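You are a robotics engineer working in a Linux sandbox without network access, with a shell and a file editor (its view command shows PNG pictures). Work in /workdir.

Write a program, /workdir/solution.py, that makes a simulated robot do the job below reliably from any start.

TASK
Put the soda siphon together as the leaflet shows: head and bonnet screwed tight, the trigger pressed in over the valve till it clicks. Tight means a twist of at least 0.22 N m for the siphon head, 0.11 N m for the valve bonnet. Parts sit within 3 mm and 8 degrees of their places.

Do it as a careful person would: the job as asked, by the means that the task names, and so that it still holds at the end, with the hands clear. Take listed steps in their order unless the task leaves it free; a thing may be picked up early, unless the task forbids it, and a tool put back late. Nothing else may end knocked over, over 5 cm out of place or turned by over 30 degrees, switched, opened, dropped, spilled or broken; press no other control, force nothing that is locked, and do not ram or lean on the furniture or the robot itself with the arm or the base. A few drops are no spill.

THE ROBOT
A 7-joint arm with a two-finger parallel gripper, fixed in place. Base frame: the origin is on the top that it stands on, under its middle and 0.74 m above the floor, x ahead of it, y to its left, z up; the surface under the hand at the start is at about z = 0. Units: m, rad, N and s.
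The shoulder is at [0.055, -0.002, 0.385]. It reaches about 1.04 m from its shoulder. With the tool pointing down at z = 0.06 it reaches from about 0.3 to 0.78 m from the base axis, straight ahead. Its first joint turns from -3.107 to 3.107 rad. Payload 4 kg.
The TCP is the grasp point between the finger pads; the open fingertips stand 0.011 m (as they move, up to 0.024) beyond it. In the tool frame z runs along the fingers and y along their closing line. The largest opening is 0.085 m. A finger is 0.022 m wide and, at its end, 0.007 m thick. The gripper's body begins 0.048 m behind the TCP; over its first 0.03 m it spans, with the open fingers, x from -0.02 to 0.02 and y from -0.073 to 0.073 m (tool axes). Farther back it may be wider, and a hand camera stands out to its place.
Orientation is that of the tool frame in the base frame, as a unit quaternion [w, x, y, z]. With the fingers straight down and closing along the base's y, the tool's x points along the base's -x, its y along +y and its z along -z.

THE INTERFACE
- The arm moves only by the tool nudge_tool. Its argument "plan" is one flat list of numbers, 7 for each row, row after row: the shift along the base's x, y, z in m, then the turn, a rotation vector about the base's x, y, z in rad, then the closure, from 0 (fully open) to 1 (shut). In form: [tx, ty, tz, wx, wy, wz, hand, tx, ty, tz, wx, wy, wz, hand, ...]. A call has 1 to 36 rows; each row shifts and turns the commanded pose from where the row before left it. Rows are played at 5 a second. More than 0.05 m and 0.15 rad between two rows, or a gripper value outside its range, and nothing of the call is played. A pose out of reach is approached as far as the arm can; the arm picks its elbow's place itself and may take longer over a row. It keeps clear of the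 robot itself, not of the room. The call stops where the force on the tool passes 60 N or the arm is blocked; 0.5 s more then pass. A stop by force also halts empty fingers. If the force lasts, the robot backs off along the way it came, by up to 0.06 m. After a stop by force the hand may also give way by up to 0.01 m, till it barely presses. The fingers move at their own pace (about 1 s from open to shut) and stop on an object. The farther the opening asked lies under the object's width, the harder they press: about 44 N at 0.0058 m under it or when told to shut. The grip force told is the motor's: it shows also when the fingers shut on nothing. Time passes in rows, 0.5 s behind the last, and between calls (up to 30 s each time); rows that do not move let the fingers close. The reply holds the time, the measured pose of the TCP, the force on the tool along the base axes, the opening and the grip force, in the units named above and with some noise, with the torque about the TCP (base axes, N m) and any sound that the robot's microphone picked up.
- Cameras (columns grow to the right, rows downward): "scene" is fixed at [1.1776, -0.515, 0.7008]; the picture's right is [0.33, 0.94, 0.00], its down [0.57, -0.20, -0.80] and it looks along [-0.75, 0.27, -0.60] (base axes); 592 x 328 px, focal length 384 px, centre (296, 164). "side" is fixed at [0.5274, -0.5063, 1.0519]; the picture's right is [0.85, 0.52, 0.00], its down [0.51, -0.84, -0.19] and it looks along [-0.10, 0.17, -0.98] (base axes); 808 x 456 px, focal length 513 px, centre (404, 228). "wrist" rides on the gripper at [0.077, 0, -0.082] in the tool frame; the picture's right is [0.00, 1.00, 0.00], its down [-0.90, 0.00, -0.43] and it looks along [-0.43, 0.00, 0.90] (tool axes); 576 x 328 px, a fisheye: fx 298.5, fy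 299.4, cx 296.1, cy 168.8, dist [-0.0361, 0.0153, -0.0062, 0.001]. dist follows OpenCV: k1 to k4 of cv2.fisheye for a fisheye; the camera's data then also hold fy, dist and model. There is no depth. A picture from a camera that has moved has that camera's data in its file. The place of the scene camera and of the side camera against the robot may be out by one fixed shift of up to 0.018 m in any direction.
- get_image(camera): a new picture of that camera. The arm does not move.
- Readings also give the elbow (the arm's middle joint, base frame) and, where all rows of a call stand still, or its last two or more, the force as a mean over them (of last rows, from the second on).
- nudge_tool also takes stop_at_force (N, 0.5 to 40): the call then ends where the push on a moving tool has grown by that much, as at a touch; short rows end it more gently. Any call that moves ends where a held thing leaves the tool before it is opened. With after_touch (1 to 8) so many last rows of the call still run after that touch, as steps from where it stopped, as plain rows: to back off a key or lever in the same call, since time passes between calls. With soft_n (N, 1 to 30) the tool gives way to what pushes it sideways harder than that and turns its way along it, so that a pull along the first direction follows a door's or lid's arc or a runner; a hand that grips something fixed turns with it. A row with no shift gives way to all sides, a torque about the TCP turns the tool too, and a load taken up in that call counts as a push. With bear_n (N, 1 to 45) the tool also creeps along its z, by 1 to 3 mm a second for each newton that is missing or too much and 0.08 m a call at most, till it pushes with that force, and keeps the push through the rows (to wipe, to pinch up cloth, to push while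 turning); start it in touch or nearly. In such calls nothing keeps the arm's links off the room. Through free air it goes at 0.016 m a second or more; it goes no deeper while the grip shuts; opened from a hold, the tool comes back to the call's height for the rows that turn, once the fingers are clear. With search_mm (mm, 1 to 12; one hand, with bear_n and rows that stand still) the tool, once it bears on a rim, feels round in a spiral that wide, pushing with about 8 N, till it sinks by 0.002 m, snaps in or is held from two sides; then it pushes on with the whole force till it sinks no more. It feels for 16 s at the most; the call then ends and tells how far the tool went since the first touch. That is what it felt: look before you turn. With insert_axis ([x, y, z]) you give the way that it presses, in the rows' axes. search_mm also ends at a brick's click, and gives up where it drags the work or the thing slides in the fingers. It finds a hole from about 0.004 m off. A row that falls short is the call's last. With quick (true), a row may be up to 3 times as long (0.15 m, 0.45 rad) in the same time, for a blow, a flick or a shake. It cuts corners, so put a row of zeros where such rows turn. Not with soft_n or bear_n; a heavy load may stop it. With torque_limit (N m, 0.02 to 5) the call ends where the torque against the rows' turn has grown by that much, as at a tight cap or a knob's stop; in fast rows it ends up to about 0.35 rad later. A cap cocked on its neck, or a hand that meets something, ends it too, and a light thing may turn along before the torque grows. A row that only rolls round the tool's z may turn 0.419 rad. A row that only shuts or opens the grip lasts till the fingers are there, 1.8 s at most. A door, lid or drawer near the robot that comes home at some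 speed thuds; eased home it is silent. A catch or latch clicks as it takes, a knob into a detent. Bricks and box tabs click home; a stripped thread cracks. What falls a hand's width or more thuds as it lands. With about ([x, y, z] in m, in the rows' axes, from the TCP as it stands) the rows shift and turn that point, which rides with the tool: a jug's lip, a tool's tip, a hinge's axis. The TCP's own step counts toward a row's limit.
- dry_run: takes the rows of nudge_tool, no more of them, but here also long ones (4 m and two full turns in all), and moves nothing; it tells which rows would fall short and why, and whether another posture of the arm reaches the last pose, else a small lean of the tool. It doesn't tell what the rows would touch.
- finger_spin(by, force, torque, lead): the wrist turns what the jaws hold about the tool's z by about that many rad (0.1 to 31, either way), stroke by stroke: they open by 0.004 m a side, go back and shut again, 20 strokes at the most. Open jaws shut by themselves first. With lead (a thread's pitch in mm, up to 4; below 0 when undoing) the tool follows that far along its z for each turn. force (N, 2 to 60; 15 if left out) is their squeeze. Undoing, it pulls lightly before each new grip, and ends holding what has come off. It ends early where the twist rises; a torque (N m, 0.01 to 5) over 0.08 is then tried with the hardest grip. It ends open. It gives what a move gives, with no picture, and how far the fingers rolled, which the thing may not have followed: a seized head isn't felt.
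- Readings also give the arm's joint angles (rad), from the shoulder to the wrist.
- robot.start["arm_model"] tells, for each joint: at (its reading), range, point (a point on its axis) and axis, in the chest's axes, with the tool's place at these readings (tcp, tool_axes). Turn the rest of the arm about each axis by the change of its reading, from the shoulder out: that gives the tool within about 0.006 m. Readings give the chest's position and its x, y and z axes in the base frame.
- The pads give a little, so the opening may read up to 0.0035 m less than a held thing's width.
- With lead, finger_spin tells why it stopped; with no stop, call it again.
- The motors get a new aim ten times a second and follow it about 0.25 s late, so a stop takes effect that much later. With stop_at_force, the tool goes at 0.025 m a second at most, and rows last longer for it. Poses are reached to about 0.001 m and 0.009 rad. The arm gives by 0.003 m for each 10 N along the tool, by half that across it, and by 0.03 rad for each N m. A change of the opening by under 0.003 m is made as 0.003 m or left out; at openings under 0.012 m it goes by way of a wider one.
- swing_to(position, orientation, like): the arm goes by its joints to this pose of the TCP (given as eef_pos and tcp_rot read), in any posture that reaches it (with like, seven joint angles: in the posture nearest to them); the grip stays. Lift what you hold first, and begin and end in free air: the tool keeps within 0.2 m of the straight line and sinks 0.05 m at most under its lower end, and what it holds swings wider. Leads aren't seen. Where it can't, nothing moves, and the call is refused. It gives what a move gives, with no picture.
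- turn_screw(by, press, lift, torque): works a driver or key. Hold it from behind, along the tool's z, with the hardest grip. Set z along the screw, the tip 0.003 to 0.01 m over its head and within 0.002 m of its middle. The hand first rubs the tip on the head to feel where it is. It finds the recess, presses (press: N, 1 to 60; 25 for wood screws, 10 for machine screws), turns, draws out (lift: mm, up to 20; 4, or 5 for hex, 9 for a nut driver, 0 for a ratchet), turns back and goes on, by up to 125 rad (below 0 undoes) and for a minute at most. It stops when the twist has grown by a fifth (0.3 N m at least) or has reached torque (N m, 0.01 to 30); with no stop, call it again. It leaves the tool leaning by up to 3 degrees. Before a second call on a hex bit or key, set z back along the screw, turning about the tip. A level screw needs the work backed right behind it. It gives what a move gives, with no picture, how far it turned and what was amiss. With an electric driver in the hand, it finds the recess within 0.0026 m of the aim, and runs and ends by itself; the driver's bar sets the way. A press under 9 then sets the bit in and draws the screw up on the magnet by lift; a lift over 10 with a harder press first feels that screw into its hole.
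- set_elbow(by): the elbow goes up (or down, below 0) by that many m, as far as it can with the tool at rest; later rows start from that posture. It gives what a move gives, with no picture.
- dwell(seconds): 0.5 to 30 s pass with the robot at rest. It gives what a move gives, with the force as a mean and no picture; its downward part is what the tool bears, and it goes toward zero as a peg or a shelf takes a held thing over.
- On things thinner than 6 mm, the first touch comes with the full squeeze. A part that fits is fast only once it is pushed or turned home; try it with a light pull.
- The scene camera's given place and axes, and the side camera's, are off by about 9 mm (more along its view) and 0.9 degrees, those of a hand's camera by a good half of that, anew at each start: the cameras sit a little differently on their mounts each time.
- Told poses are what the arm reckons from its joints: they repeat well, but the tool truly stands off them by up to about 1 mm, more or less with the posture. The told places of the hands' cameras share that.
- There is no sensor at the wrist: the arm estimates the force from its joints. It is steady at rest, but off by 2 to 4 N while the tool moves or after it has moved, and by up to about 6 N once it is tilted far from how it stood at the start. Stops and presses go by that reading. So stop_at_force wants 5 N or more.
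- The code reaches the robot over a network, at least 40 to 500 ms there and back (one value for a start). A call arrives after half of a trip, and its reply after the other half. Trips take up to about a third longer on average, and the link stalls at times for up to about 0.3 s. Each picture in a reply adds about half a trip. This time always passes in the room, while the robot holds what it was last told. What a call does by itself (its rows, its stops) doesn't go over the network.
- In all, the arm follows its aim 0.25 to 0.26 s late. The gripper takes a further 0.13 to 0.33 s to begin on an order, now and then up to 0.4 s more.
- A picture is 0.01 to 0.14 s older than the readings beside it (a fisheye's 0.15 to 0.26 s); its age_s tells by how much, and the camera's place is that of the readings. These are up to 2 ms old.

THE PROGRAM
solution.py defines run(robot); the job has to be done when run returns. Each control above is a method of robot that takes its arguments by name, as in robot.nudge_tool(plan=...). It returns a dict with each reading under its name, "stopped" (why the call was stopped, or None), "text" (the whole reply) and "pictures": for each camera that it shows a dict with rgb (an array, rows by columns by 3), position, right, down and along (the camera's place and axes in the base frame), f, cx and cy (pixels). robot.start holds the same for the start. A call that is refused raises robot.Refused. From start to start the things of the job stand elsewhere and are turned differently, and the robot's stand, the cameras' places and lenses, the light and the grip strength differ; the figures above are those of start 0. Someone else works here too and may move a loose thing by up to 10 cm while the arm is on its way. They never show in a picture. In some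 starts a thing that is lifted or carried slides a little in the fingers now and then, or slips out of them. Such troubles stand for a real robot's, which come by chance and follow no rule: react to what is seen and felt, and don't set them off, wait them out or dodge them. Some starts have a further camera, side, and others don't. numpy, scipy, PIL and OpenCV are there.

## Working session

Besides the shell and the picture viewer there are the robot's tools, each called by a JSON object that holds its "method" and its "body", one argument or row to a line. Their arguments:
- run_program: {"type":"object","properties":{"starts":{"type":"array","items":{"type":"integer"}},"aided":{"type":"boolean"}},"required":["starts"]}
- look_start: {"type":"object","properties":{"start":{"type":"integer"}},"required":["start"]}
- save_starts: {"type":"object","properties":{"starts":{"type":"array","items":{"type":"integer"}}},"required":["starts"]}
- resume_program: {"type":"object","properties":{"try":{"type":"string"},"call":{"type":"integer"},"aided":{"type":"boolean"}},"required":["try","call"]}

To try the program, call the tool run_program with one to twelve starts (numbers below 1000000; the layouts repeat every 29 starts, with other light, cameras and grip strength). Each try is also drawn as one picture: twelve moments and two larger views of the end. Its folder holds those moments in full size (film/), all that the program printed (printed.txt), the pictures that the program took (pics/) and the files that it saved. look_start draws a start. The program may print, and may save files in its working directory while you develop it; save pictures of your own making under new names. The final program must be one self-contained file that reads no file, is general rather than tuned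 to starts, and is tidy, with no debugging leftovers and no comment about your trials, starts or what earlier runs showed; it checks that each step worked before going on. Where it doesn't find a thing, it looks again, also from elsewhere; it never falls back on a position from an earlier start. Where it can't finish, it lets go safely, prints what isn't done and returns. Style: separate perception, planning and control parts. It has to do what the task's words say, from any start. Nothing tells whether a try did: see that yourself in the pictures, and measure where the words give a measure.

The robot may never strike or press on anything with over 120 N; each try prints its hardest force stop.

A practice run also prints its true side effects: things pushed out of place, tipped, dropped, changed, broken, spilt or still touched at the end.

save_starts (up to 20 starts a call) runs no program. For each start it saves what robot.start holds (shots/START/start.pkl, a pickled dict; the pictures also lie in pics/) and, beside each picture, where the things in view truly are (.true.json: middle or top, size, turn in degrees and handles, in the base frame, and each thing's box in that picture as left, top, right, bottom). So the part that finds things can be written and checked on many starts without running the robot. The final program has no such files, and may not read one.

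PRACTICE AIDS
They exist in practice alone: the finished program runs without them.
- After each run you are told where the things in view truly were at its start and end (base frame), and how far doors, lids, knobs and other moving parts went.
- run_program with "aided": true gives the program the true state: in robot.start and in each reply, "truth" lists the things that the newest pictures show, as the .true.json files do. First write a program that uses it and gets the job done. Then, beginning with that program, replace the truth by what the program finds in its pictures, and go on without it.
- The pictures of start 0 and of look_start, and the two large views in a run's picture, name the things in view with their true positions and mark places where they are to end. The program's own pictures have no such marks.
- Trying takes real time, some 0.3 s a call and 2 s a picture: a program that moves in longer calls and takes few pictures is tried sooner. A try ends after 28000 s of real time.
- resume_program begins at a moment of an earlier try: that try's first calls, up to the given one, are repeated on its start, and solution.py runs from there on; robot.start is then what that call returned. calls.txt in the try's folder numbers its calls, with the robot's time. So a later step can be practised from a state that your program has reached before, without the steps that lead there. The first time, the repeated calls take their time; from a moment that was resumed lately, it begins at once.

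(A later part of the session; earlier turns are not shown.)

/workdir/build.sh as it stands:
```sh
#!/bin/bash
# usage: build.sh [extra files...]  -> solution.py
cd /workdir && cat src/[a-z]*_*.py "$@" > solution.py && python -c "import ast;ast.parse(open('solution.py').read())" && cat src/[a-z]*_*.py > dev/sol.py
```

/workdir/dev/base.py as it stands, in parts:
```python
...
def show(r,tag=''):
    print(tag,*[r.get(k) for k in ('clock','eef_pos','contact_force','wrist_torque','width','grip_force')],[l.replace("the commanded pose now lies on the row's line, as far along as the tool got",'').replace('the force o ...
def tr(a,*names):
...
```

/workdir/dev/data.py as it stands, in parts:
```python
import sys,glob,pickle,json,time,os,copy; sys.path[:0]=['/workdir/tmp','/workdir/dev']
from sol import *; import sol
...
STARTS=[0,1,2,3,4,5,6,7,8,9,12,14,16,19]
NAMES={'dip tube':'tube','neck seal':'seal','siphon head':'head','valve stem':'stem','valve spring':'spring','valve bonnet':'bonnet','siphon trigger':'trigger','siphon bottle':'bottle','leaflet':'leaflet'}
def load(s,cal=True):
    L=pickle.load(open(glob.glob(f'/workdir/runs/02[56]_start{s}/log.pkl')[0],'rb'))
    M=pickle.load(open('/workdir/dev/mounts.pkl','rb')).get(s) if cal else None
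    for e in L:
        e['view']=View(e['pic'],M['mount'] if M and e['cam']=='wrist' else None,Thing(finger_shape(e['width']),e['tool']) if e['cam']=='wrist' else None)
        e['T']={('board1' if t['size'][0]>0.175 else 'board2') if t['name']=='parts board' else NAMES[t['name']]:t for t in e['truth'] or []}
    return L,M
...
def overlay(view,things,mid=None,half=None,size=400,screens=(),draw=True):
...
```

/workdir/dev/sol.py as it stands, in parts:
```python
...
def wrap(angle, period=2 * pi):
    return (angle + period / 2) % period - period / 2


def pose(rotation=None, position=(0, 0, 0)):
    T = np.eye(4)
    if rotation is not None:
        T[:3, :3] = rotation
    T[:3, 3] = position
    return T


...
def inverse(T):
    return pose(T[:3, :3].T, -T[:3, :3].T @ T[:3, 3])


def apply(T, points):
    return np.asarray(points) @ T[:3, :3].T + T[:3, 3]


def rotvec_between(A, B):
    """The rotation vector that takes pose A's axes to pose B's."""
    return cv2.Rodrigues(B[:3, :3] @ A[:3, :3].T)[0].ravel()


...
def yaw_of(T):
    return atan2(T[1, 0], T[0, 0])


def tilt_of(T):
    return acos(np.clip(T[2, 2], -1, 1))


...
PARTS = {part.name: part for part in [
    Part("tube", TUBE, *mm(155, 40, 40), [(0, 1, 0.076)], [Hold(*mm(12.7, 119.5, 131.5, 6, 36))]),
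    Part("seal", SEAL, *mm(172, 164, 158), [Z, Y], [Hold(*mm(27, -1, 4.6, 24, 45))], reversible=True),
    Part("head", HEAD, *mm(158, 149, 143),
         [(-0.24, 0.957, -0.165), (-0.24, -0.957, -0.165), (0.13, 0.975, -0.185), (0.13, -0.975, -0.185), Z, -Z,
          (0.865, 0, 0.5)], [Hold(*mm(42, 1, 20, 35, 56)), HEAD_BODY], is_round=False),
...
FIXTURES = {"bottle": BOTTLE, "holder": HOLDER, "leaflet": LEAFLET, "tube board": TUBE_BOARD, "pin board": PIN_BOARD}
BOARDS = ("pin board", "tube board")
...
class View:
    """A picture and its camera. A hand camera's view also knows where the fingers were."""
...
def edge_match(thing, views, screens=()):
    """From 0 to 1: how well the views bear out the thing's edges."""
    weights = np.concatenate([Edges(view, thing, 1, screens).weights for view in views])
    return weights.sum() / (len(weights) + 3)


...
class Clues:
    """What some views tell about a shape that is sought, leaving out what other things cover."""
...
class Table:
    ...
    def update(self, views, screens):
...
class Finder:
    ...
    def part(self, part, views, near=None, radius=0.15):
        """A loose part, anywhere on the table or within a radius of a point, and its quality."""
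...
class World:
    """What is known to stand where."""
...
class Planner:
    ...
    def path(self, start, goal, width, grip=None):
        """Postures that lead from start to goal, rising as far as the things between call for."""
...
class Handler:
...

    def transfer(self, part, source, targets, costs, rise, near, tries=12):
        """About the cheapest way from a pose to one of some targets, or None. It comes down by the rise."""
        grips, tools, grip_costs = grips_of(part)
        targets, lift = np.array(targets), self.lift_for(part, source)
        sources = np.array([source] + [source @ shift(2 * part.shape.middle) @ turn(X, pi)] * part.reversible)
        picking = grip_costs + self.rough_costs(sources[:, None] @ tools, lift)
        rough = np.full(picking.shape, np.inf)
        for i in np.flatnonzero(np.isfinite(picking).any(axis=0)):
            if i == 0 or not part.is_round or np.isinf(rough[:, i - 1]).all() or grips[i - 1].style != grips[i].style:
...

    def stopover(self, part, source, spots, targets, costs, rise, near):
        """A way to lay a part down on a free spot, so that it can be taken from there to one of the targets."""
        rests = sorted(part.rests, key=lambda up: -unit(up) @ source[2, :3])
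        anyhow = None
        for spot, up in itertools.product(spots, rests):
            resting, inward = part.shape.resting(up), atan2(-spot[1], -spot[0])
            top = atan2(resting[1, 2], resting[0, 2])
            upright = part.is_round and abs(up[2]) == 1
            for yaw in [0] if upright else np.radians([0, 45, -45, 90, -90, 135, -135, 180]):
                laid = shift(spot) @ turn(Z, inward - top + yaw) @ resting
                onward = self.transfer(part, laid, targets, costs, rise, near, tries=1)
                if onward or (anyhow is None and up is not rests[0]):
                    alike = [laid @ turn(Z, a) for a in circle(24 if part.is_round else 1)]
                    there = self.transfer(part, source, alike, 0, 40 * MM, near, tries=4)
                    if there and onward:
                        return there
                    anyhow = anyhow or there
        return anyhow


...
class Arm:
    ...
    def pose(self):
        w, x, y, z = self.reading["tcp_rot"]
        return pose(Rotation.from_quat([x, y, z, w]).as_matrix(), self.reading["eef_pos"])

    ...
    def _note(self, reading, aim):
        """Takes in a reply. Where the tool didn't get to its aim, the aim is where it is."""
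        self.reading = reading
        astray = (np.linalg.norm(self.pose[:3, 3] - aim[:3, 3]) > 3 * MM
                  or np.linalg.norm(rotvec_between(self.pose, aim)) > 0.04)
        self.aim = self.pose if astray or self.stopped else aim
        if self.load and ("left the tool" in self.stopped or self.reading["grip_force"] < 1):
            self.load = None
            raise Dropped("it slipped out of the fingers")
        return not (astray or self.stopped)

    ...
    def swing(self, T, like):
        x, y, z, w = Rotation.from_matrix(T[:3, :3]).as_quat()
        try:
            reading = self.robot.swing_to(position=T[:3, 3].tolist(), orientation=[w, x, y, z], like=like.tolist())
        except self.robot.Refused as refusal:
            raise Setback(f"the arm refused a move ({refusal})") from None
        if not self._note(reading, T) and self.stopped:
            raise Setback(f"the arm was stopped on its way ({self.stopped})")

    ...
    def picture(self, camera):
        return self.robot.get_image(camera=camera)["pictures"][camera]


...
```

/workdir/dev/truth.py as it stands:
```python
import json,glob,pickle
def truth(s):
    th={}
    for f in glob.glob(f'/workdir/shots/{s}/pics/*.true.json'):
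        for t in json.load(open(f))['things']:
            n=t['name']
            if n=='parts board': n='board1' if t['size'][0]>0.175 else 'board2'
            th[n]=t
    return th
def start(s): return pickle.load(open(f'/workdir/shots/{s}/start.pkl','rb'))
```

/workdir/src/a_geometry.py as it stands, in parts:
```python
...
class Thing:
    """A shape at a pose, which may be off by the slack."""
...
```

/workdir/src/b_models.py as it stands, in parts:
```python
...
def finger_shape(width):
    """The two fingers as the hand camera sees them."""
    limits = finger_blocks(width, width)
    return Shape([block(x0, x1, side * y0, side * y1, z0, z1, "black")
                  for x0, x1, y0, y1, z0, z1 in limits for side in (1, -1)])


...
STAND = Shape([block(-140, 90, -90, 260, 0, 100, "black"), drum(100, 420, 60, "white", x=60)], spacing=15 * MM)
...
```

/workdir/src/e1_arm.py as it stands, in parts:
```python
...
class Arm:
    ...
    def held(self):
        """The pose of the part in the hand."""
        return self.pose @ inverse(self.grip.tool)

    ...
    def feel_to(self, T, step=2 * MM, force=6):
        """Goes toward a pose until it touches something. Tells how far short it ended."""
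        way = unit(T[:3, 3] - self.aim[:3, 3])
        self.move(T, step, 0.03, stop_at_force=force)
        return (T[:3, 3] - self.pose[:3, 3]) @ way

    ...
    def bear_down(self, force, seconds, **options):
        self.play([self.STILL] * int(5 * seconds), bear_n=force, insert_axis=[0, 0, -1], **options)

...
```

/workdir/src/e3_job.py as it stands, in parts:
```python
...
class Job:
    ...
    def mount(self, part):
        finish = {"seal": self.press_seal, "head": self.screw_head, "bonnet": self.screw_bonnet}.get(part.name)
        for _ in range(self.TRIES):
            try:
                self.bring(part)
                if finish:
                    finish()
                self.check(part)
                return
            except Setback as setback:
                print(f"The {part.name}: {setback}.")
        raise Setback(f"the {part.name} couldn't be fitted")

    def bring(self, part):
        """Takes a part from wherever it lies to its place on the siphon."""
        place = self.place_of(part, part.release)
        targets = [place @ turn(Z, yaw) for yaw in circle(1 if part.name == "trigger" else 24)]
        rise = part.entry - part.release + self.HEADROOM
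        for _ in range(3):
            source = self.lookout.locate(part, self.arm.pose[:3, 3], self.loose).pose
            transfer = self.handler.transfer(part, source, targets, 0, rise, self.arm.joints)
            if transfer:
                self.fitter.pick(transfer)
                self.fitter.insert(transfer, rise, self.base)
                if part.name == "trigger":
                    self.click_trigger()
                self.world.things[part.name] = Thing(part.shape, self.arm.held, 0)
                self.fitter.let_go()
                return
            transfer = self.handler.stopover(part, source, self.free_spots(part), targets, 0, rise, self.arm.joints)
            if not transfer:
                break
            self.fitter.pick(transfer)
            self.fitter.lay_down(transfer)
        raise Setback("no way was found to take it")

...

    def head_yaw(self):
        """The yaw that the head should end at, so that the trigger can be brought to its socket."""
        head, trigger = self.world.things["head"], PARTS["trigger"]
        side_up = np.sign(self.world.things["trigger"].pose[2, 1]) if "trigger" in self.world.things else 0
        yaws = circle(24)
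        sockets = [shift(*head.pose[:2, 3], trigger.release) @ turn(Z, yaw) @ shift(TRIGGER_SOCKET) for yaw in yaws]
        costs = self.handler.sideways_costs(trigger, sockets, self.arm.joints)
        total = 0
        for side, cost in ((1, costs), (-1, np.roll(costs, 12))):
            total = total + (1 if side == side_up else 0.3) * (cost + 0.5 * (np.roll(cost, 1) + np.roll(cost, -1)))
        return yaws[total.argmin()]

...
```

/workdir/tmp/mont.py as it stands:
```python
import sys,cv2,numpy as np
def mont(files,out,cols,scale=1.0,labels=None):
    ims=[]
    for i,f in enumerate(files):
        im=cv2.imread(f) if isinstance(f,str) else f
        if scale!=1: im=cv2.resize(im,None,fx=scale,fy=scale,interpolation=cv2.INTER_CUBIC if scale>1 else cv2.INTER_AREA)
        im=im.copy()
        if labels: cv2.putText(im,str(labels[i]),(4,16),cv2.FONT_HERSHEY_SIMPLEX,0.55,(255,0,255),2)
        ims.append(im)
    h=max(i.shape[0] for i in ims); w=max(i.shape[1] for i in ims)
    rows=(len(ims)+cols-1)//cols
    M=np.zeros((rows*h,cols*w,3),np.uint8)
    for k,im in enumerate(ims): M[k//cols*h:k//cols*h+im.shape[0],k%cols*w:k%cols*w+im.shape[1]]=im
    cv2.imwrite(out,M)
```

```bash
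cd /workdir && cat > dev/trace.py <<'EOF'


# ---- development tracing (not part of the final program) ----
import pickle, time, traceback
_N={'dip tube':'tube','neck seal':'seal','siphon head':'head','valve stem':'stem','valve spring':'spring','valve bonnet':'bonnet','siphon trigger':'trigger','siphon bottle':'bottle','leaflet':'leaflet'}
_LOG=[]; _TRUTH={}; _J=[None]; _TAG=['']; _CALLS=[0]
np.set_printoptions(precision=1,suppress=True,linewidth=200)
def _p(*a): print('[%d %ds]'%(_CALLS[0],_J[0].arm.reading['clock']),*a,flush=True)
class _Robot:
    def __init__(s,r): s._r=r; s.start=r.start; s.Refused=r.Refused
    def __getattr__(s,n):
        f=getattr(s._r,n)
        def g(**k):
            r=f(**k); _CALLS[0]+=1
            if n=='get_image':
                T={_N.get(t['name'],t['name']):t for t in r.get('truth') or []}
                _TRUTH.update({m:dict(t,at=len(_LOG)) for m,t in T.items()}); j=_J[0]
                _LOG.append(dict(pic=r['pictures'][k['camera']],cam=k['camera'],tool=j.arm.pose,width=j.arm.width,T=T,tag=_TAG[0],call=_CALLS[0],mount=j.lookout.mount,
                    things={m:(t.pose.copy(),t.slack) for m,t in j.world.things.items()},grip=j.arm.grip and (j.arm.grip.part.name,j.arm.grip.tool)))
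            else:
                extra=[l[:110] for l in r['text'].split('\n') if l.startswith(('heard','stopped','fingers rolled','the tool went'))]
                opts={a:b for a,b in k.items() if a not in('plan','position','orientation','like','insert_axis')}
                if extra or (opts and 'stop_at_force' not in opts):
                    _J[0].arm.reading=r; _p('   ',_TAG[0],n[:5],opts,np.array(r['eef_pos'])*1000,'F',r['contact_force'],'tz',r['wrist_torque'][2],'w%.1f'%(r['width']*1000),[e.split(';')[0] for e in extra])
            return r
        return g
def _err(name,T):
    t=_TRUTH.get(name)
    if not t: return ''
    sh=PARTS[name].shape if name in PARTS else FIXTURES[name]
    return 'err%s tilt %.0f/%d%s%s'%((apply(T,sh.middle)-t['centre'])*1000,np.degrees(tilt_of(T)),t['tilt'],' yaw %.0f/%d'%(np.degrees(yaw_of(T)),t['yaw']) if name in('head','trigger') else '','' if t['at']==len(_LOG)-1 else ' (old)')
def _wrap(cls,name,show=None):
    f=getattr(cls,name)
    def g(self,*a,**k):
        old=_TAG[0]; _TAG[0]=name+(':'+a[0].name if a and isinstance(a[0],Part) else ''); t0=time.process_time()
        try: r=f(self,*a,**k)
        except Setback as e:
            if not getattr(e,'told',0): _p('SETBACK in',name,e); e.told=1
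            raise
        finally: _TAG[0]=old
        if show:
            m=show(self,r,*a,**k)
            if m: _p(name,m,*(['cpu %.0f'%(time.process_time()-t0)] if time.process_time()-t0>3 else []))
        return r
    setattr(cls,name,g)
_Q=[0]
def _quality(self,thing,f=Clues.quality):
    _Q[0]=f(self,thing); return _Q[0]
Clues.quality=_quality
_wrap(Lookout,'survey',lambda s,r:'mount %s %s missing %s'%(s.mount[:3,3]*1000,_err('bottle',s.world.things['bottle'].pose),[n for n in [*PARTS,*BOARDS] if n not in s.world.things]))
_wrap(Lookout,'note',lambda s,r,p,v,*a,**k:'%s q%.2f n%d %s'%(p.name,r,len(v),_err(p.name,s.world.things[p.name].pose) if p.name in s.world.things else '-') if len(v)<8 or r<1 else '')
_wrap(Lookout,'locate')
_wrap(Lookout,'confirm',lambda s,r,p:'q%.2f %s'%(_Q[0],_err(p.name,r)))
def _held(s,r,v):
    a=s.arm; d=inverse(a.pose)@r.pose@a.grip.tool; c=(r.middle-apply(a.held,r.shape.middle))@a.pose[:3,:3]
    return 'moved %s rot %s e%.2f %s'%(c*1000,np.degrees(rotvec_between(np.eye(4),d)),edge_match(r,[v]),_err(a.grip.part.name,r.pose))
_wrap(Lookout,'held',_held)
_wrap(Lookout,'drift',lambda s,r,n,*a:'%s %s'%(n,r*1000))
_wrap(Lookout,'inspect',lambda s,r,p,e,v:'%s q%.2f off %s %s'%(p.name,r[1],(r[0].pose-e)[:3,3]*1000,_err(p.name,r[0].pose)))
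_wrap(Handler,'transfer',lambda s,r,p,*a,**k:'' if k else '%s '%p.name+('a%.0f back%.0f up%.0f tilt%.0f g%.1f c%.1f'%(np.degrees(r.grip.style[0]),r.grip.style[1]*1e3,r.grip.style[2]*1e3,np.degrees(pi-tilt_of(r.source@r.grip.tool)),r.grip.cost,r.cost) if r else 'NONE'))
_wrap(Handler,'stopover',lambda s,r,p,*a:'a%.0f c%.1f'%(np.degrees(r.grip.style[0]),r.cost) if r else 'NONE')
_wrap(Fitter,'pick',lambda s,r,t:'w%.1f f%.0f'%(s.arm.width*1000,s.arm.reading['grip_force']))
_wrap(Fitter,'insert',lambda s,r,*a:'z%.1f'%(s.arm.held[2,3]*1000))
_wrap(Job,'head_yaw',lambda s,r:'%.0f'%np.degrees(wrap(r)))
for _n in ('press_seal','screw_head','screw_bonnet','click_trigger','check','bring'): _wrap(Job,_n)
_init=Job.__init__
def _newinit(self,robot): _J[0]=self; _init(self,robot)
Job.__init__=_newinit
_run=run
def run(robot):
    try: _run(_Robot(robot))
    except Exception: print(traceback.format_exc()[-1500:])
    finally:
        pickle.dump(_LOG,open('log.pkl','wb')); print('cpu',round(time.process_time()),'pics',len(_LOG))
EOF
./build.sh dev/trace.py && python -m pyflakes dev/sol.py 2>&1 | head; OMP_NUM_THREADS=1 timeout 200 python tmp/p1.py 1,2
```

```text
python3.13: No module named pyflakes
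1 tube a0 t0 g0.0 c0.7 0s | seal a0 t0 g0.0 c1.4 0s | head* a100 t1 g0.0 c0.7 6s | stem* a100 t5 g0.2 c2.5 0s | spri a0 t0 g0.0 c1.7 0s | bonn a15 t15 g0.2 c0.9 0s | trig* a90 t21 g0.0 c1.9 1s
2 tube a45 t45 g0.0 c1.4 0s | seal a0 t0 g0.0 c2.0 0s | head a80 t25 g0.1 c2.9 1s | stem a0 t0 g0.0 c0.9 0s | spri a0 t0 g0.0 c0.6 0s | bonn a30 t30 g0.3 c1.4 0s | trig* a90 t0 g0.0 c0.9 1s
```

{"method": "run_program", "body": {
  "starts": [8],
  "aided": true
}}

```text
start 8: the program ran to its end; ended at 1835 s after 693 calls; force stops 0; side effects: sif lever is still touched; picture: runs/027_start8/film.png
truly, at the start (base frame, m): dip tube middle [0.208, -0.304, 0.078], turned -18.0 degrees; neck seal middle [0.265, -0.323, 0.027], turned -18.0 degrees; valve stem middle [0.351, -0.321, 0.035], turned 16.0 degrees; valve spring middle [0.676, -0.377, 0.012], turned 101.0 degrees; siphon head middle [0.453, -0.408, 0.016], turned -25.0 degrees; valve bonnet middle [0.608, -0.193, 0.011], turned -32.0 degrees; siphon trigger middle [0.607, -0.341, 0.007], turned 50.0 degrees; siphon bottle middle [0.5, -0.24, 0.078], turned 0.0 degrees; parts board middle [0.265, -0.323, 0.036], turned -18.0 degrees
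truly, at the end (base frame, m): dip tube middle [0.5, -0.24, 0.106], turned -4.0 degrees; neck seal middle [0.5, -0.241, 0.16], turned -5.0 degrees; valve stem middle [0.5, -0.24, 0.2], turned -11.0 degrees; valve spring middle [0.5, -0.24, 0.196], turned 74.0 degrees; siphon head middle [0.491, -0.233, 0.172], turned 139.0 degrees; valve bonnet middle [0.5, -0.24, 0.203], turned -69.0 degrees; siphon trigger middle [0.479, -0.207, 0.363], turned -54.0 degrees; siphon bottle middle [0.5, -0.24, 0.078], turned 0.0 degrees; leaflet middle [0.4, 0.05, 0.133], turned -1.0 degrees; parts board middle [0.265, -0.323, 0.036], turned -19.0 degrees
] rot [0.2 0.6 0.2] e0.63 err[-1.9  0.2  1.5] tilt 1/0 yaw -54/-54
[616 1633s] drift head [ 0.  -0.1  0. ]
[618 1635s] held moved [-0.4 -0.2  0.3] rot [0.1 0.1 0.1] e0.66 err[-1.9  0.7  1.2] tilt 0/1 yaw -54/-54
[618 1635s] drift head [ 0.3 -0.2  0. ]
[620 1639s] insert z185.3
[621 1643s]     click_trigger nudge {'bear_n': 10, 'search_mm': 3} [ 465.1 -226.6  214.3] F [-0.6, -0.3, 1.6] tz 0.1 w8.2 ['the tool went since the first touch: [0.0006, 0.0006, -0.0109]', 'stopped in row 10: it sank and bears again, or is held from two sides']
[622 1646s]     click_trigger nudge {'bear_n': 25} [ 465.5 -225.9  211.1] F [-4.7, 1.9, 24.6] tz 0.12 w9.0 []
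[623 1650s]     click_trigger nudge {'bear_n': 40} [ 465.2 -225.6  205.4] F [-8.8, 2.4, 37.3] tz -0.01 w10.1 []
[623 1650s] SETBACK in click_trigger it doesn't click
The trigger: it doesn't click.
[623 1650s] note trigger q-1.00 n0 -
[630 1669s] note trigger q0.73 n2 err[-444.   164.3 -254.3] tilt 104/61 yaw -180/-90
[635 1686s] note trigger q-0.07 n2 -
[640 1702s] note trigger q0.55 n2 -
[646 1715s] note trigger q1.08 n2 err[-287.3  128.4 -229.8] tilt 39/61 yaw 142/-168
[654 1744s]     locate:trigger swing {} [ 390.8 -199.1  155.8] F [-0.7, -0.3, -0.2] tz 0.09 w0.0 ['heard: thud', 'stopped: the held thing left the tool']
[657 1747s] note trigger q1.21 n2 err[ -82.7 -138.1   20.4] tilt 180/90 yaw 19/79
[657 1747s] note trigger q1.44 n1 err[ 1.1 -2.2 -0.5] tilt 90/90 yaw 79/79
[666 1769s] note trigger q1.39 n2 err[ 0.3 -1.8 -0.5] tilt 90/90 yaw 79/79
[666 1769s] transfer trigger a90 back6 up0 tilt0 g0.2 c3.4
[672 1787s] confirm q1.38 err[ 0.4 -2.  -0.5] tilt 90/90 yaw 79/79
[676 1795s] pick w8.2 f38
[683 1810s] held moved [-0.1 -0.1  0.3] rot [-0.2 -0.   0.2] e0.72 err[-0.3  0.9  0. ] tilt 0/2 yaw -55/-55
[683 1810s] drift head [-0.5 -0.4 -0.1]
[685 1814s] insert z186.0
[686 1823s]     click_trigger nudge {'bear_n': 10, 'search_mm': 3} [ 461.6 -224.8  196.4] F [-0.1, -0.9, 0.4] tz 0.16 w8.2 ['the tool went since the first touch: [0.0013, 0.0047, -0.0137]', 'stopped in row 10: it sank and bears again, or is held from two sides']
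[687 1826s]     click_trigger nudge {'bear_n': 25} [ 461.6 -224.9  195.9] F [-4.1, -1.1, 23.9] tz 0.15 w8.2 []
[688 1830s]     click_trigger nudge {'bear_n': 40} [ 461.8 -224.8  195.4] F [-7.2, -1.4, 39.6] tz 0.27 w8.2 []
[688 1830s] SETBACK in click_trigger it doesn't click
The trigger: it doesn't click.
Not finished: the trigger couldn't be fitted. Still to be fitted: trigger.
cpu 270 pics 140
```

```bash
cd /workdir && cut -c1-250 runs/027_start8/printed.txt | head -135
```

```text
[26 61s] note stem q0.97 n12 err[-0.5 -0.1 -0.3] tilt 0/0
[26 61s] survey mount [-4.3  3.6 -2.7] err[-0.  -0.2  3.5] tilt 0/0 missing [] cpu 13
[34 97s] note tube q1.32 n2 err[-0.2 -0.1 -0.3] tilt 0/0
[34 97s] transfer tube a0 back0 up0 tilt0 g0.0 c0.8
[38 104s] confirm q1.27 err[-0.1 -0.  -0.3] tilt 0/0
[42 113s] pick w12.5 f32
[46 119s] held moved [-0.  -0.2  0.2] rot [ 0.  -0.1 -0. ] e0.77 err[ 0.4 -0.4 -0.5] tilt 0/0
[46 119s] drift bottle [-0. -0.  0.]
[48 128s] insert z38.7
[54 139s] inspect tube q1.13 off [0.4 1.5 0.1] err[ 0.8  0.7 -0.2] tilt 1/0
[59 155s] note seal q1.30 n2 err[-0.4  0.2 -0.7] tilt 0/0
[59 155s] transfer seal a0 back0 up0 tilt0 g0.0 c0.9
[63 162s] confirm q1.35 err[-0.   0.2 -0.7] tilt 0/0
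[67 169s] pick w26.1 f11
[71 175s] held moved [ 0.1 -0.3  0.4] rot [-0.1 -0.2 -0. ] e0.80 err[-0.1  0.1 -0.3] tilt 0/1
[71 175s] drift bottle [0.2 0.2 0. ]
[73 178s]     insert nudge {'stop_at_force': 6} [ 500.6 -240.1  194.2] F [1.8, 1.0, -0.4] tz 0.07 w26.1 ['stopped in row 9: the force on the tool changed by as much as was asked']
[74 182s]     insert nudge {'bear_n': 8, 'search_mm': 3} [ 501.2 -240.3  181.6] F [-0.4, 0.4, 0.1] tz 0.1 w26.1 ['the tool went since the first touch: [0.0003, -0.0001, -0.0126]', 'stopped in row 10: it sank and bears again, or is held from two sides
[74 182s] insert z157.8
[79 188s] drift bottle [ 0.1 -0.1  0. ]
[86 203s] inspect seal q1.06 off [ 0.8 -0.1 -0.2] err[-0.2 -0.3 -0.9] tilt 1/0
[94 220s] note head q1.30 n2 err[-0.3  0.1  0.6] tilt 99/100 yaw -24/-25
[94 220s] transfer head a72 back0 up0 tilt28 g0.0 c1.7
[99 231s] confirm q1.12 err[-0.2 -0.2  0.6] tilt 99/100 yaw -24/-25
[103 239s]     pick nudge {} [ 446.  -396.8   65.9] F [1.0, 0.1, -2.0] tz 0.08 w34.7 ['stopped in row 4: the held thing left the tool']
[103 239s] SETBACK in pick it slipped out of the fingers
The head: it slipped out of the fingers.
[109 253s] note head q1.23 n2 err[0.  0.1 0.6] tilt 99/100 yaw -14/-14
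[117 270s] note head q1.16 n2 err[-0.2 -0.4  0.6] tilt 99/100 yaw -14/-14
[117 270s] transfer head a72 back0 up0 tilt28 g0.0 c1.6
[122 277s] confirm q1.09 err[-0.  -0.3  0.6] tilt 99/100 yaw -14/-14
[126 285s] pick w40.6 f27
[127 286s]     insert swing {} [ 458.4 -390.8  190.3] F [0.8, -1.0, 1.1] tz 0.07 w33.1 ['stopped: the held thing left the tool']
[127 286s] SETBACK in insert it slipped out of the fingers
The head: it slipped out of the fingers.
[131 296s] note head q1.35 n2 err[-0.5 -0.4  0.6] tilt 99/100 yaw -39/-39
[138 308s] note head q1.27 n2 err[-0.3 -0.3  0.6] tilt 99/100 yaw -38/-39
[138 308s] note trigger q1.43 n2 err[-1.1 -1.2 -0.5] tilt 90/90 yaw 58/58
[138 308s] transfer head a72 back0 up0 tilt31 g0.0 c2.0
[143 321s] confirm q1.22 err[-0.   0.5  0.6] tilt 99/100 yaw -38/-39
[147 330s] pick w42.1 f37
[152 339s] held moved [ 0.  -0.1  0.6] rot [-0.4  0.5  0.3] e0.51 err[-0.5 -1.4  1. ] tilt 1/1 yaw -21/-21
[152 339s] drift bottle [-0.5  0.6  0. ]
[154 344s]     insert nudge {'stop_at_force': 6} [ 493.9 -254.7  168.9] F [0.2, -0.8, 0.3] tz -0.06 w42.1 ['stopped in row 11: the force on the tool changed by as much as was asked']
[154 344s] insert z149.6
[161 359s] inspect head q1.15 off [-0.8  0.5 -0.1] err[ 0.1 -0.2 -0.4] tilt 1/0 yaw -22/-21
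[161 359s] head_yaw 150
[176 400s]     screw_head nudge {'bear_n': 6, 'torque_limit': 0.45} [ 500.4 -240.   206. ] F [0.7, -1.0, 5.2] tz -0.01 w31.6 []
[183 418s]     screw_head nudge {'bear_n': 6, 'torque_limit': 0.45} [ 499.4 -241.   203.5] F [-2.2, -0.6, 4.6] tz -0.01 w30.8 []
[190 437s]     screw_head nudge {'bear_n': 6, 'torque_limit': 0.45} [ 501.2 -239.6  202.2] F [0.1, 2.6, 6.2] tz -0.05 w30.8 []
[197 454s]     screw_head nudge {'bear_n': 6, 'torque_limit': 0.45} [ 500.  -240.7  200. ] F [-2.1, 0.6, 6.5] tz -0.01 w30.8 []
[204 472s]     screw_head nudge {'bear_n': 6, 'torque_limit': 0.45} [ 500.8 -240.4  198.3] F [-0.1, 2.4, 6.3] tz -0.25 w30.8 []
[211 490s]     screw_head nudge {'bear_n': 6, 'torque_limit': 0.45} [ 500.4 -240.3  196.7] F [-0.4, 0.4, 6.7] tz 0.03 w30.8 []
[218 505s]     screw_head nudge {'bear_n': 6, 'torque_limit': 0.45} [ 500.6 -240.9  195.8] F [-0.3, 1.3, -0.8] tz -0.08 w32.0 ['stopped in row 16: the torque grew by the amount asked']
[219 506s]     screw_head nudge {'torque_limit': 0.4} [ 500.  -241.1  196. ] F [0.4, 0.4, -0.4] tz -0.14 w32.0 ['stopped in row 3: the torque grew by the amount asked']
[227 521s] inspect head q0.44 off [-0.4  0.1 -1.5] err[ 16.1 -15.4  -1.6] tilt 0/0 yaw -55/145
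[233 535s] note stem q1.23 n2 err[-0.1 -0.2 -0.3] tilt 0/0
[233 535s] transfer stem a0 back0 up0 tilt0 g0.0 c0.3
[236 541s] confirm q1.20 err[ 0.  -0.4 -0.3] tilt 0/0
[240 549s] pick w6.6 f38
[243 554s] held moved [ 0.1  0.1 -0.2] rot [ 0.3  0.1 -0. ] e0.62 err[ 0.6 -0.3 -0.2] tilt 0/0
[243 554s] drift head [-0.4 -0.4 -0. ]
[245 560s] insert z176.9
[251 572s] inspect stem q0.14 off [-0.8 -0.8 -0.5] err[ 0.1 -0.6 -0.7] tilt 1/0
[258 583s] note spring q1.49 n2 err[-0.5 -0.7 -0.3] tilt 0/0
[258 583s] transfer spring a15 back0 up0 tilt15 g0.4 c0.9
[263 590s] confirm q1.40 err[-0.2 -0.6 -0.3] tilt 0/0
[267 597s] pick w12.5 f17
[270 603s] held moved [ 0.1 -0.1  0.4] rot [ 0.1 -0.6  0. ] e0.70 err[-0.2  0.1 -0.7] tilt 0/0
[270 603s] drift head [ 0.7 -0.4 -0. ]
[272 609s] insert z188.9
[278 625s] inspect spring q-0.30 off [0.6 0.5 0.2] err[ 0.1 -0.2 -0.1] tilt 3/0
[286 644s] note bonnet q1.49 n2 err[ 0.   0.1 -0.1] tilt 0/0
[286 644s] transfer bonnet a0 back0 up0 tilt0 g0.0 c0.2
[291 650s] confirm q1.56 err[-0.5  0.2 -0.1] tilt 0/0
[295 658s] pick w31.6 f23
[299 664s] held moved [ 0.3  0.1 -0. ] rot [-0.1  0.1 -0. ] e0.66 err[-0.2 -0.3  0.4] tilt 0/0
[299 664s] drift head [ 0.3 -0.8 -0. ]
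[301 670s]     insert nudge {'stop_at_force': 6} [ 499.8 -240.3  222.9] F [0.6, 0.2, 1.0] tz 0.02 w31.2 ['stopped in row 20: the force on the tool changed by as much as was asked']
[301 670s] insert z195.4
[309 691s]     screw_bonnet nudge {'bear_n': 6, 'torque_limit': 0.45} [ 500.1 -240.8  223.3] F [-1.7, 2.8, 4.9] tz 0.08 w31.6 []
[310 737s]     screw_bonnet finge {'by': 8, 'force': 15, 'torque': 0.18, 'lead': 1} [ 499.8 -240.5  221.4] F [0.3, 1.5, -1.0] tz 0.06 w47.6 ['fingers rolled: 7.994']
[311 781s]     screw_bonnet finge {'by': 8, 'force': 15, 'torque': 0.18, 'lead': 1} [ 499.9 -240.8  220.4] F [-0.1, 0.9, -0.9] tz -0.12 w47.2 ['fingers rolled: 7.348', 'stopped: the twist at the wrist rose to the torque asked for']
[312 794s]     screw_bonnet finge {'by': 8, 'force': 15, 'torque': 0.18, 'lead': 1} [ 500.1 -240.7  220.5] F [-0.4, 1.2, 0.4] tz -0.19 w47.2 ['fingers rolled: 0.017', 'stopped: the twist at the wrist rose to the torque asked for']
[317 805s] inspect bonnet q1.53 off [ 0.6 -0.4 -0.4] err[ 0.1 -0.5 -0.5] tilt 0/0
[324 819s] note trigger q1.41 n2 err[-1.5 -0.9 -0.5] tilt 90/90 yaw 58/58
[324 819s] transfer trigger NONE
[324 819s] stopover a72 c3.5 cpu 25
[330 857s] confirm q1.15 err[-1.2 -1.1 -0.5] tilt 90/90 yaw 58/58
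[334 865s] pick w9.0 f39
[336 871s]     bring:trigger swing {} [ 387.  -410.9  123.1] F [0.4, 0.6, 0.0] tz -0.33 w0.0 ['stopped: the held thing left the tool']
[336 871s] SETBACK in bring it slipped out of the fingers
The trigger: it slipped out of the fingers.
[340 881s] note trigger q1.19 n2 err[406.5 219.4 -15.5] tilt 90/126 yaw -48/-3
[348 898s] note trigger q-0.76 n2 -
[348 898s] note trigger q-0.27 n1 -
[354 913s] note trigger q1.50 n2 err[ -0.6   0.  -11. ] tilt 124/126 yaw -3/-3
[362 930s] note trigger q0.50 n2 -
[362 930s] note trigger q0.91 n1 err[ 3.1 -5.5  0.9] tilt 32/126 yaw 152/-3
[370 957s] note trigger q1.43 n2 err[-1.8 -0.3 -0.5] tilt 126/126 yaw -3/-3
[370 957s] transfer trigger NONE
[370 957s] stopover a150 c1.7 cpu 29
[376 997s] confirm q1.16 err[-1.9 -0.5 -0.5] tilt 126/126 yaw -3/-3
[380 1005s] pick w8.2 f39
[384 1015s] held moved [ 1. -0. -1.] rot [ 0.1  0.1 -0. ] e0.71 err[1.3 0.8 0.4] tilt 180/180 yaw -131/-131
[396 1038s] note trigger q1.38 n2 err[ 1.   0.6 -0.6] tilt 180/180 yaw -131/-131
[396 1038s] transfer trigger NONE
[396 1038s] stopover a180 c0.9 cpu 30
[400 1073s] confirm q1.52 err[ 1.2  0.7 -0.6] tilt 180/180 yaw -131/-131
[404 1080s] pick w8.2 f38
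[408 1087s] held moved [ 0.7 -0.2 -0.3] rot [ 0.4 -0.8  0.1] e0.67 err[ 1.6 -1.  -0.1] tilt 150/150 yaw -176/-176
[417 1106s] note trigger q1.49 n2 err[ 1.5 -0.1 -1.1] tilt 150/148 yaw -176/-176
[417 1106s] transfer trigger NONE
[417 1106s] stopover a30 c6.8 cpu 8
[423 1130s] confirm q1.15 err[ 2.8  0.4 -1.1] tilt 150/148 yaw -177/-176
[427 1138s] pick w9.0 f38
[434 1156s] held moved [-0.6  0.1 -1.5] rot [0.1 0.1 0.2] e0.74 err[ 1.6  0.3 -0.6] tilt 90/90 yaw -176/-176
[438 1166s] SETBACK in bring no way was found to take it
The trigger: no way was found to take it.
[447 1181s] note trigger q1.43 n2 err[ 1.2  0.  -0.5] tilt 90/90 yaw -176/-176
[447 1181s] transfer trigger a90 back6 up0 tilt0 g0.2 c2.5
[452 1190s] confirm q1.40 err[ 1.2  0.4 -0.5] tilt 90/90 yaw -176/-176
[456 1197s] pick w8.2 f39
[463 1213s] held moved [ 0.6 -0.2  0. ] rot [-0.  -0.1  0.1] e0.75 err[-0.3  1.2  0.2] tilt 0/0 yaw -54/-54
[463 1213s] drift head [ 0.5 -0.2 -0. ]
[465 1217s] insert z185.8
[466 1222s]     click_trigger nudge {'bear_n': 10, 'search_mm': 3} [ 464.  -227.3  198.4] F [2.2, -0.3, 1.1] tz 0.14 w8.2 ['the tool went since the first touch: [0.0029, 0.0019, -0.0106]', 'stopped in row 10: it sank and bears again, or is held from 
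[467 1226s]     click_trigger nudge {'bear_n': 25} [ 464.3 -226.8  196.4] F [-4.0, 1.1, 23.8] tz 0.08 w8.6 []
[468 1230s]     click_trigger nudge {'bear_n': 40} [ 464.3 -227.2  195.8] F [-7.3, 0.6, 39.5] tz 0.16 w8.6 []
[468 1230s] SETBACK in click_trigger it doesn't click
The trigger: it doesn't click.
[468 1230s] note trigger q-1.00 n0 -
[468 1230s] note trigger q-1.00 n0 -
[468 1230s] note trigger q-1.00 n0 -
[468 1230s] note trigger q-1.00 n0 -
```

```bash
cd /workdir && cat > dev/logs.py <<'EOF'
import sys,glob,pickle,json,time,os,copy; sys.path[:0]=['/workdir/tmp','/workdir/dev']
from data import *
ALL={**{n:p.shape for n,p in PARTS.items()},**FIXTURES,'stand':STAND}
def rlog(run):
    L=pickle.load(open(glob.glob(f'/workdir/runs/{run}*/log.pkl')[0],'rb'))
    m=L[-1]['mount']
    for i,e in enumerate(L):
        e['i']=i; e['view']=View(e['pic'],m if e['cam']=='wrist' else None,Thing(finger_shape(e['width']),e['tool']) if e['cam']=='wrist' else None)
    return L
def world_of(e):
    w=World(); w.unknown_below=0; w.things={n:Thing(ALL[n],T,s) for n,(T,s) in e['things'].items()}; return w
def label(im,t):
    cv2.putText(im,t,(3,14),0,0.45,(0,0,0),3); cv2.putText(im,t,(3,14),0,0.45,(255,255,255),1); return im
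def raw(e): return label(e['pic']['rgb'][...,::-1].copy(),'%d c%d %s'%(e['i'],e['call'],e['tag']))
EOF
cat > tmp/s1.py <<'EOF'
import sys; sys.path[:0]=['dev','tmp']
from logs import *
L=rlog(sys.argv[1]); ims=[]
for e in L:
    if e['tag'].startswith('check'):
        n=e['tag'].split(':')[1]; B=e['things']['bottle'][0]
        ims.append(label(overlay(e['view'],[],mid=B[:3,3]+Z*(0.165 if n in('tube','seal') else .195),half=0.04,size=340,draw=False),e['tag']+' %d'%e['i']))
mont(ims[:16],'tmp/m1.png',4)
EOF
python tmp/s1.py 027
```

```text
(no output)
```

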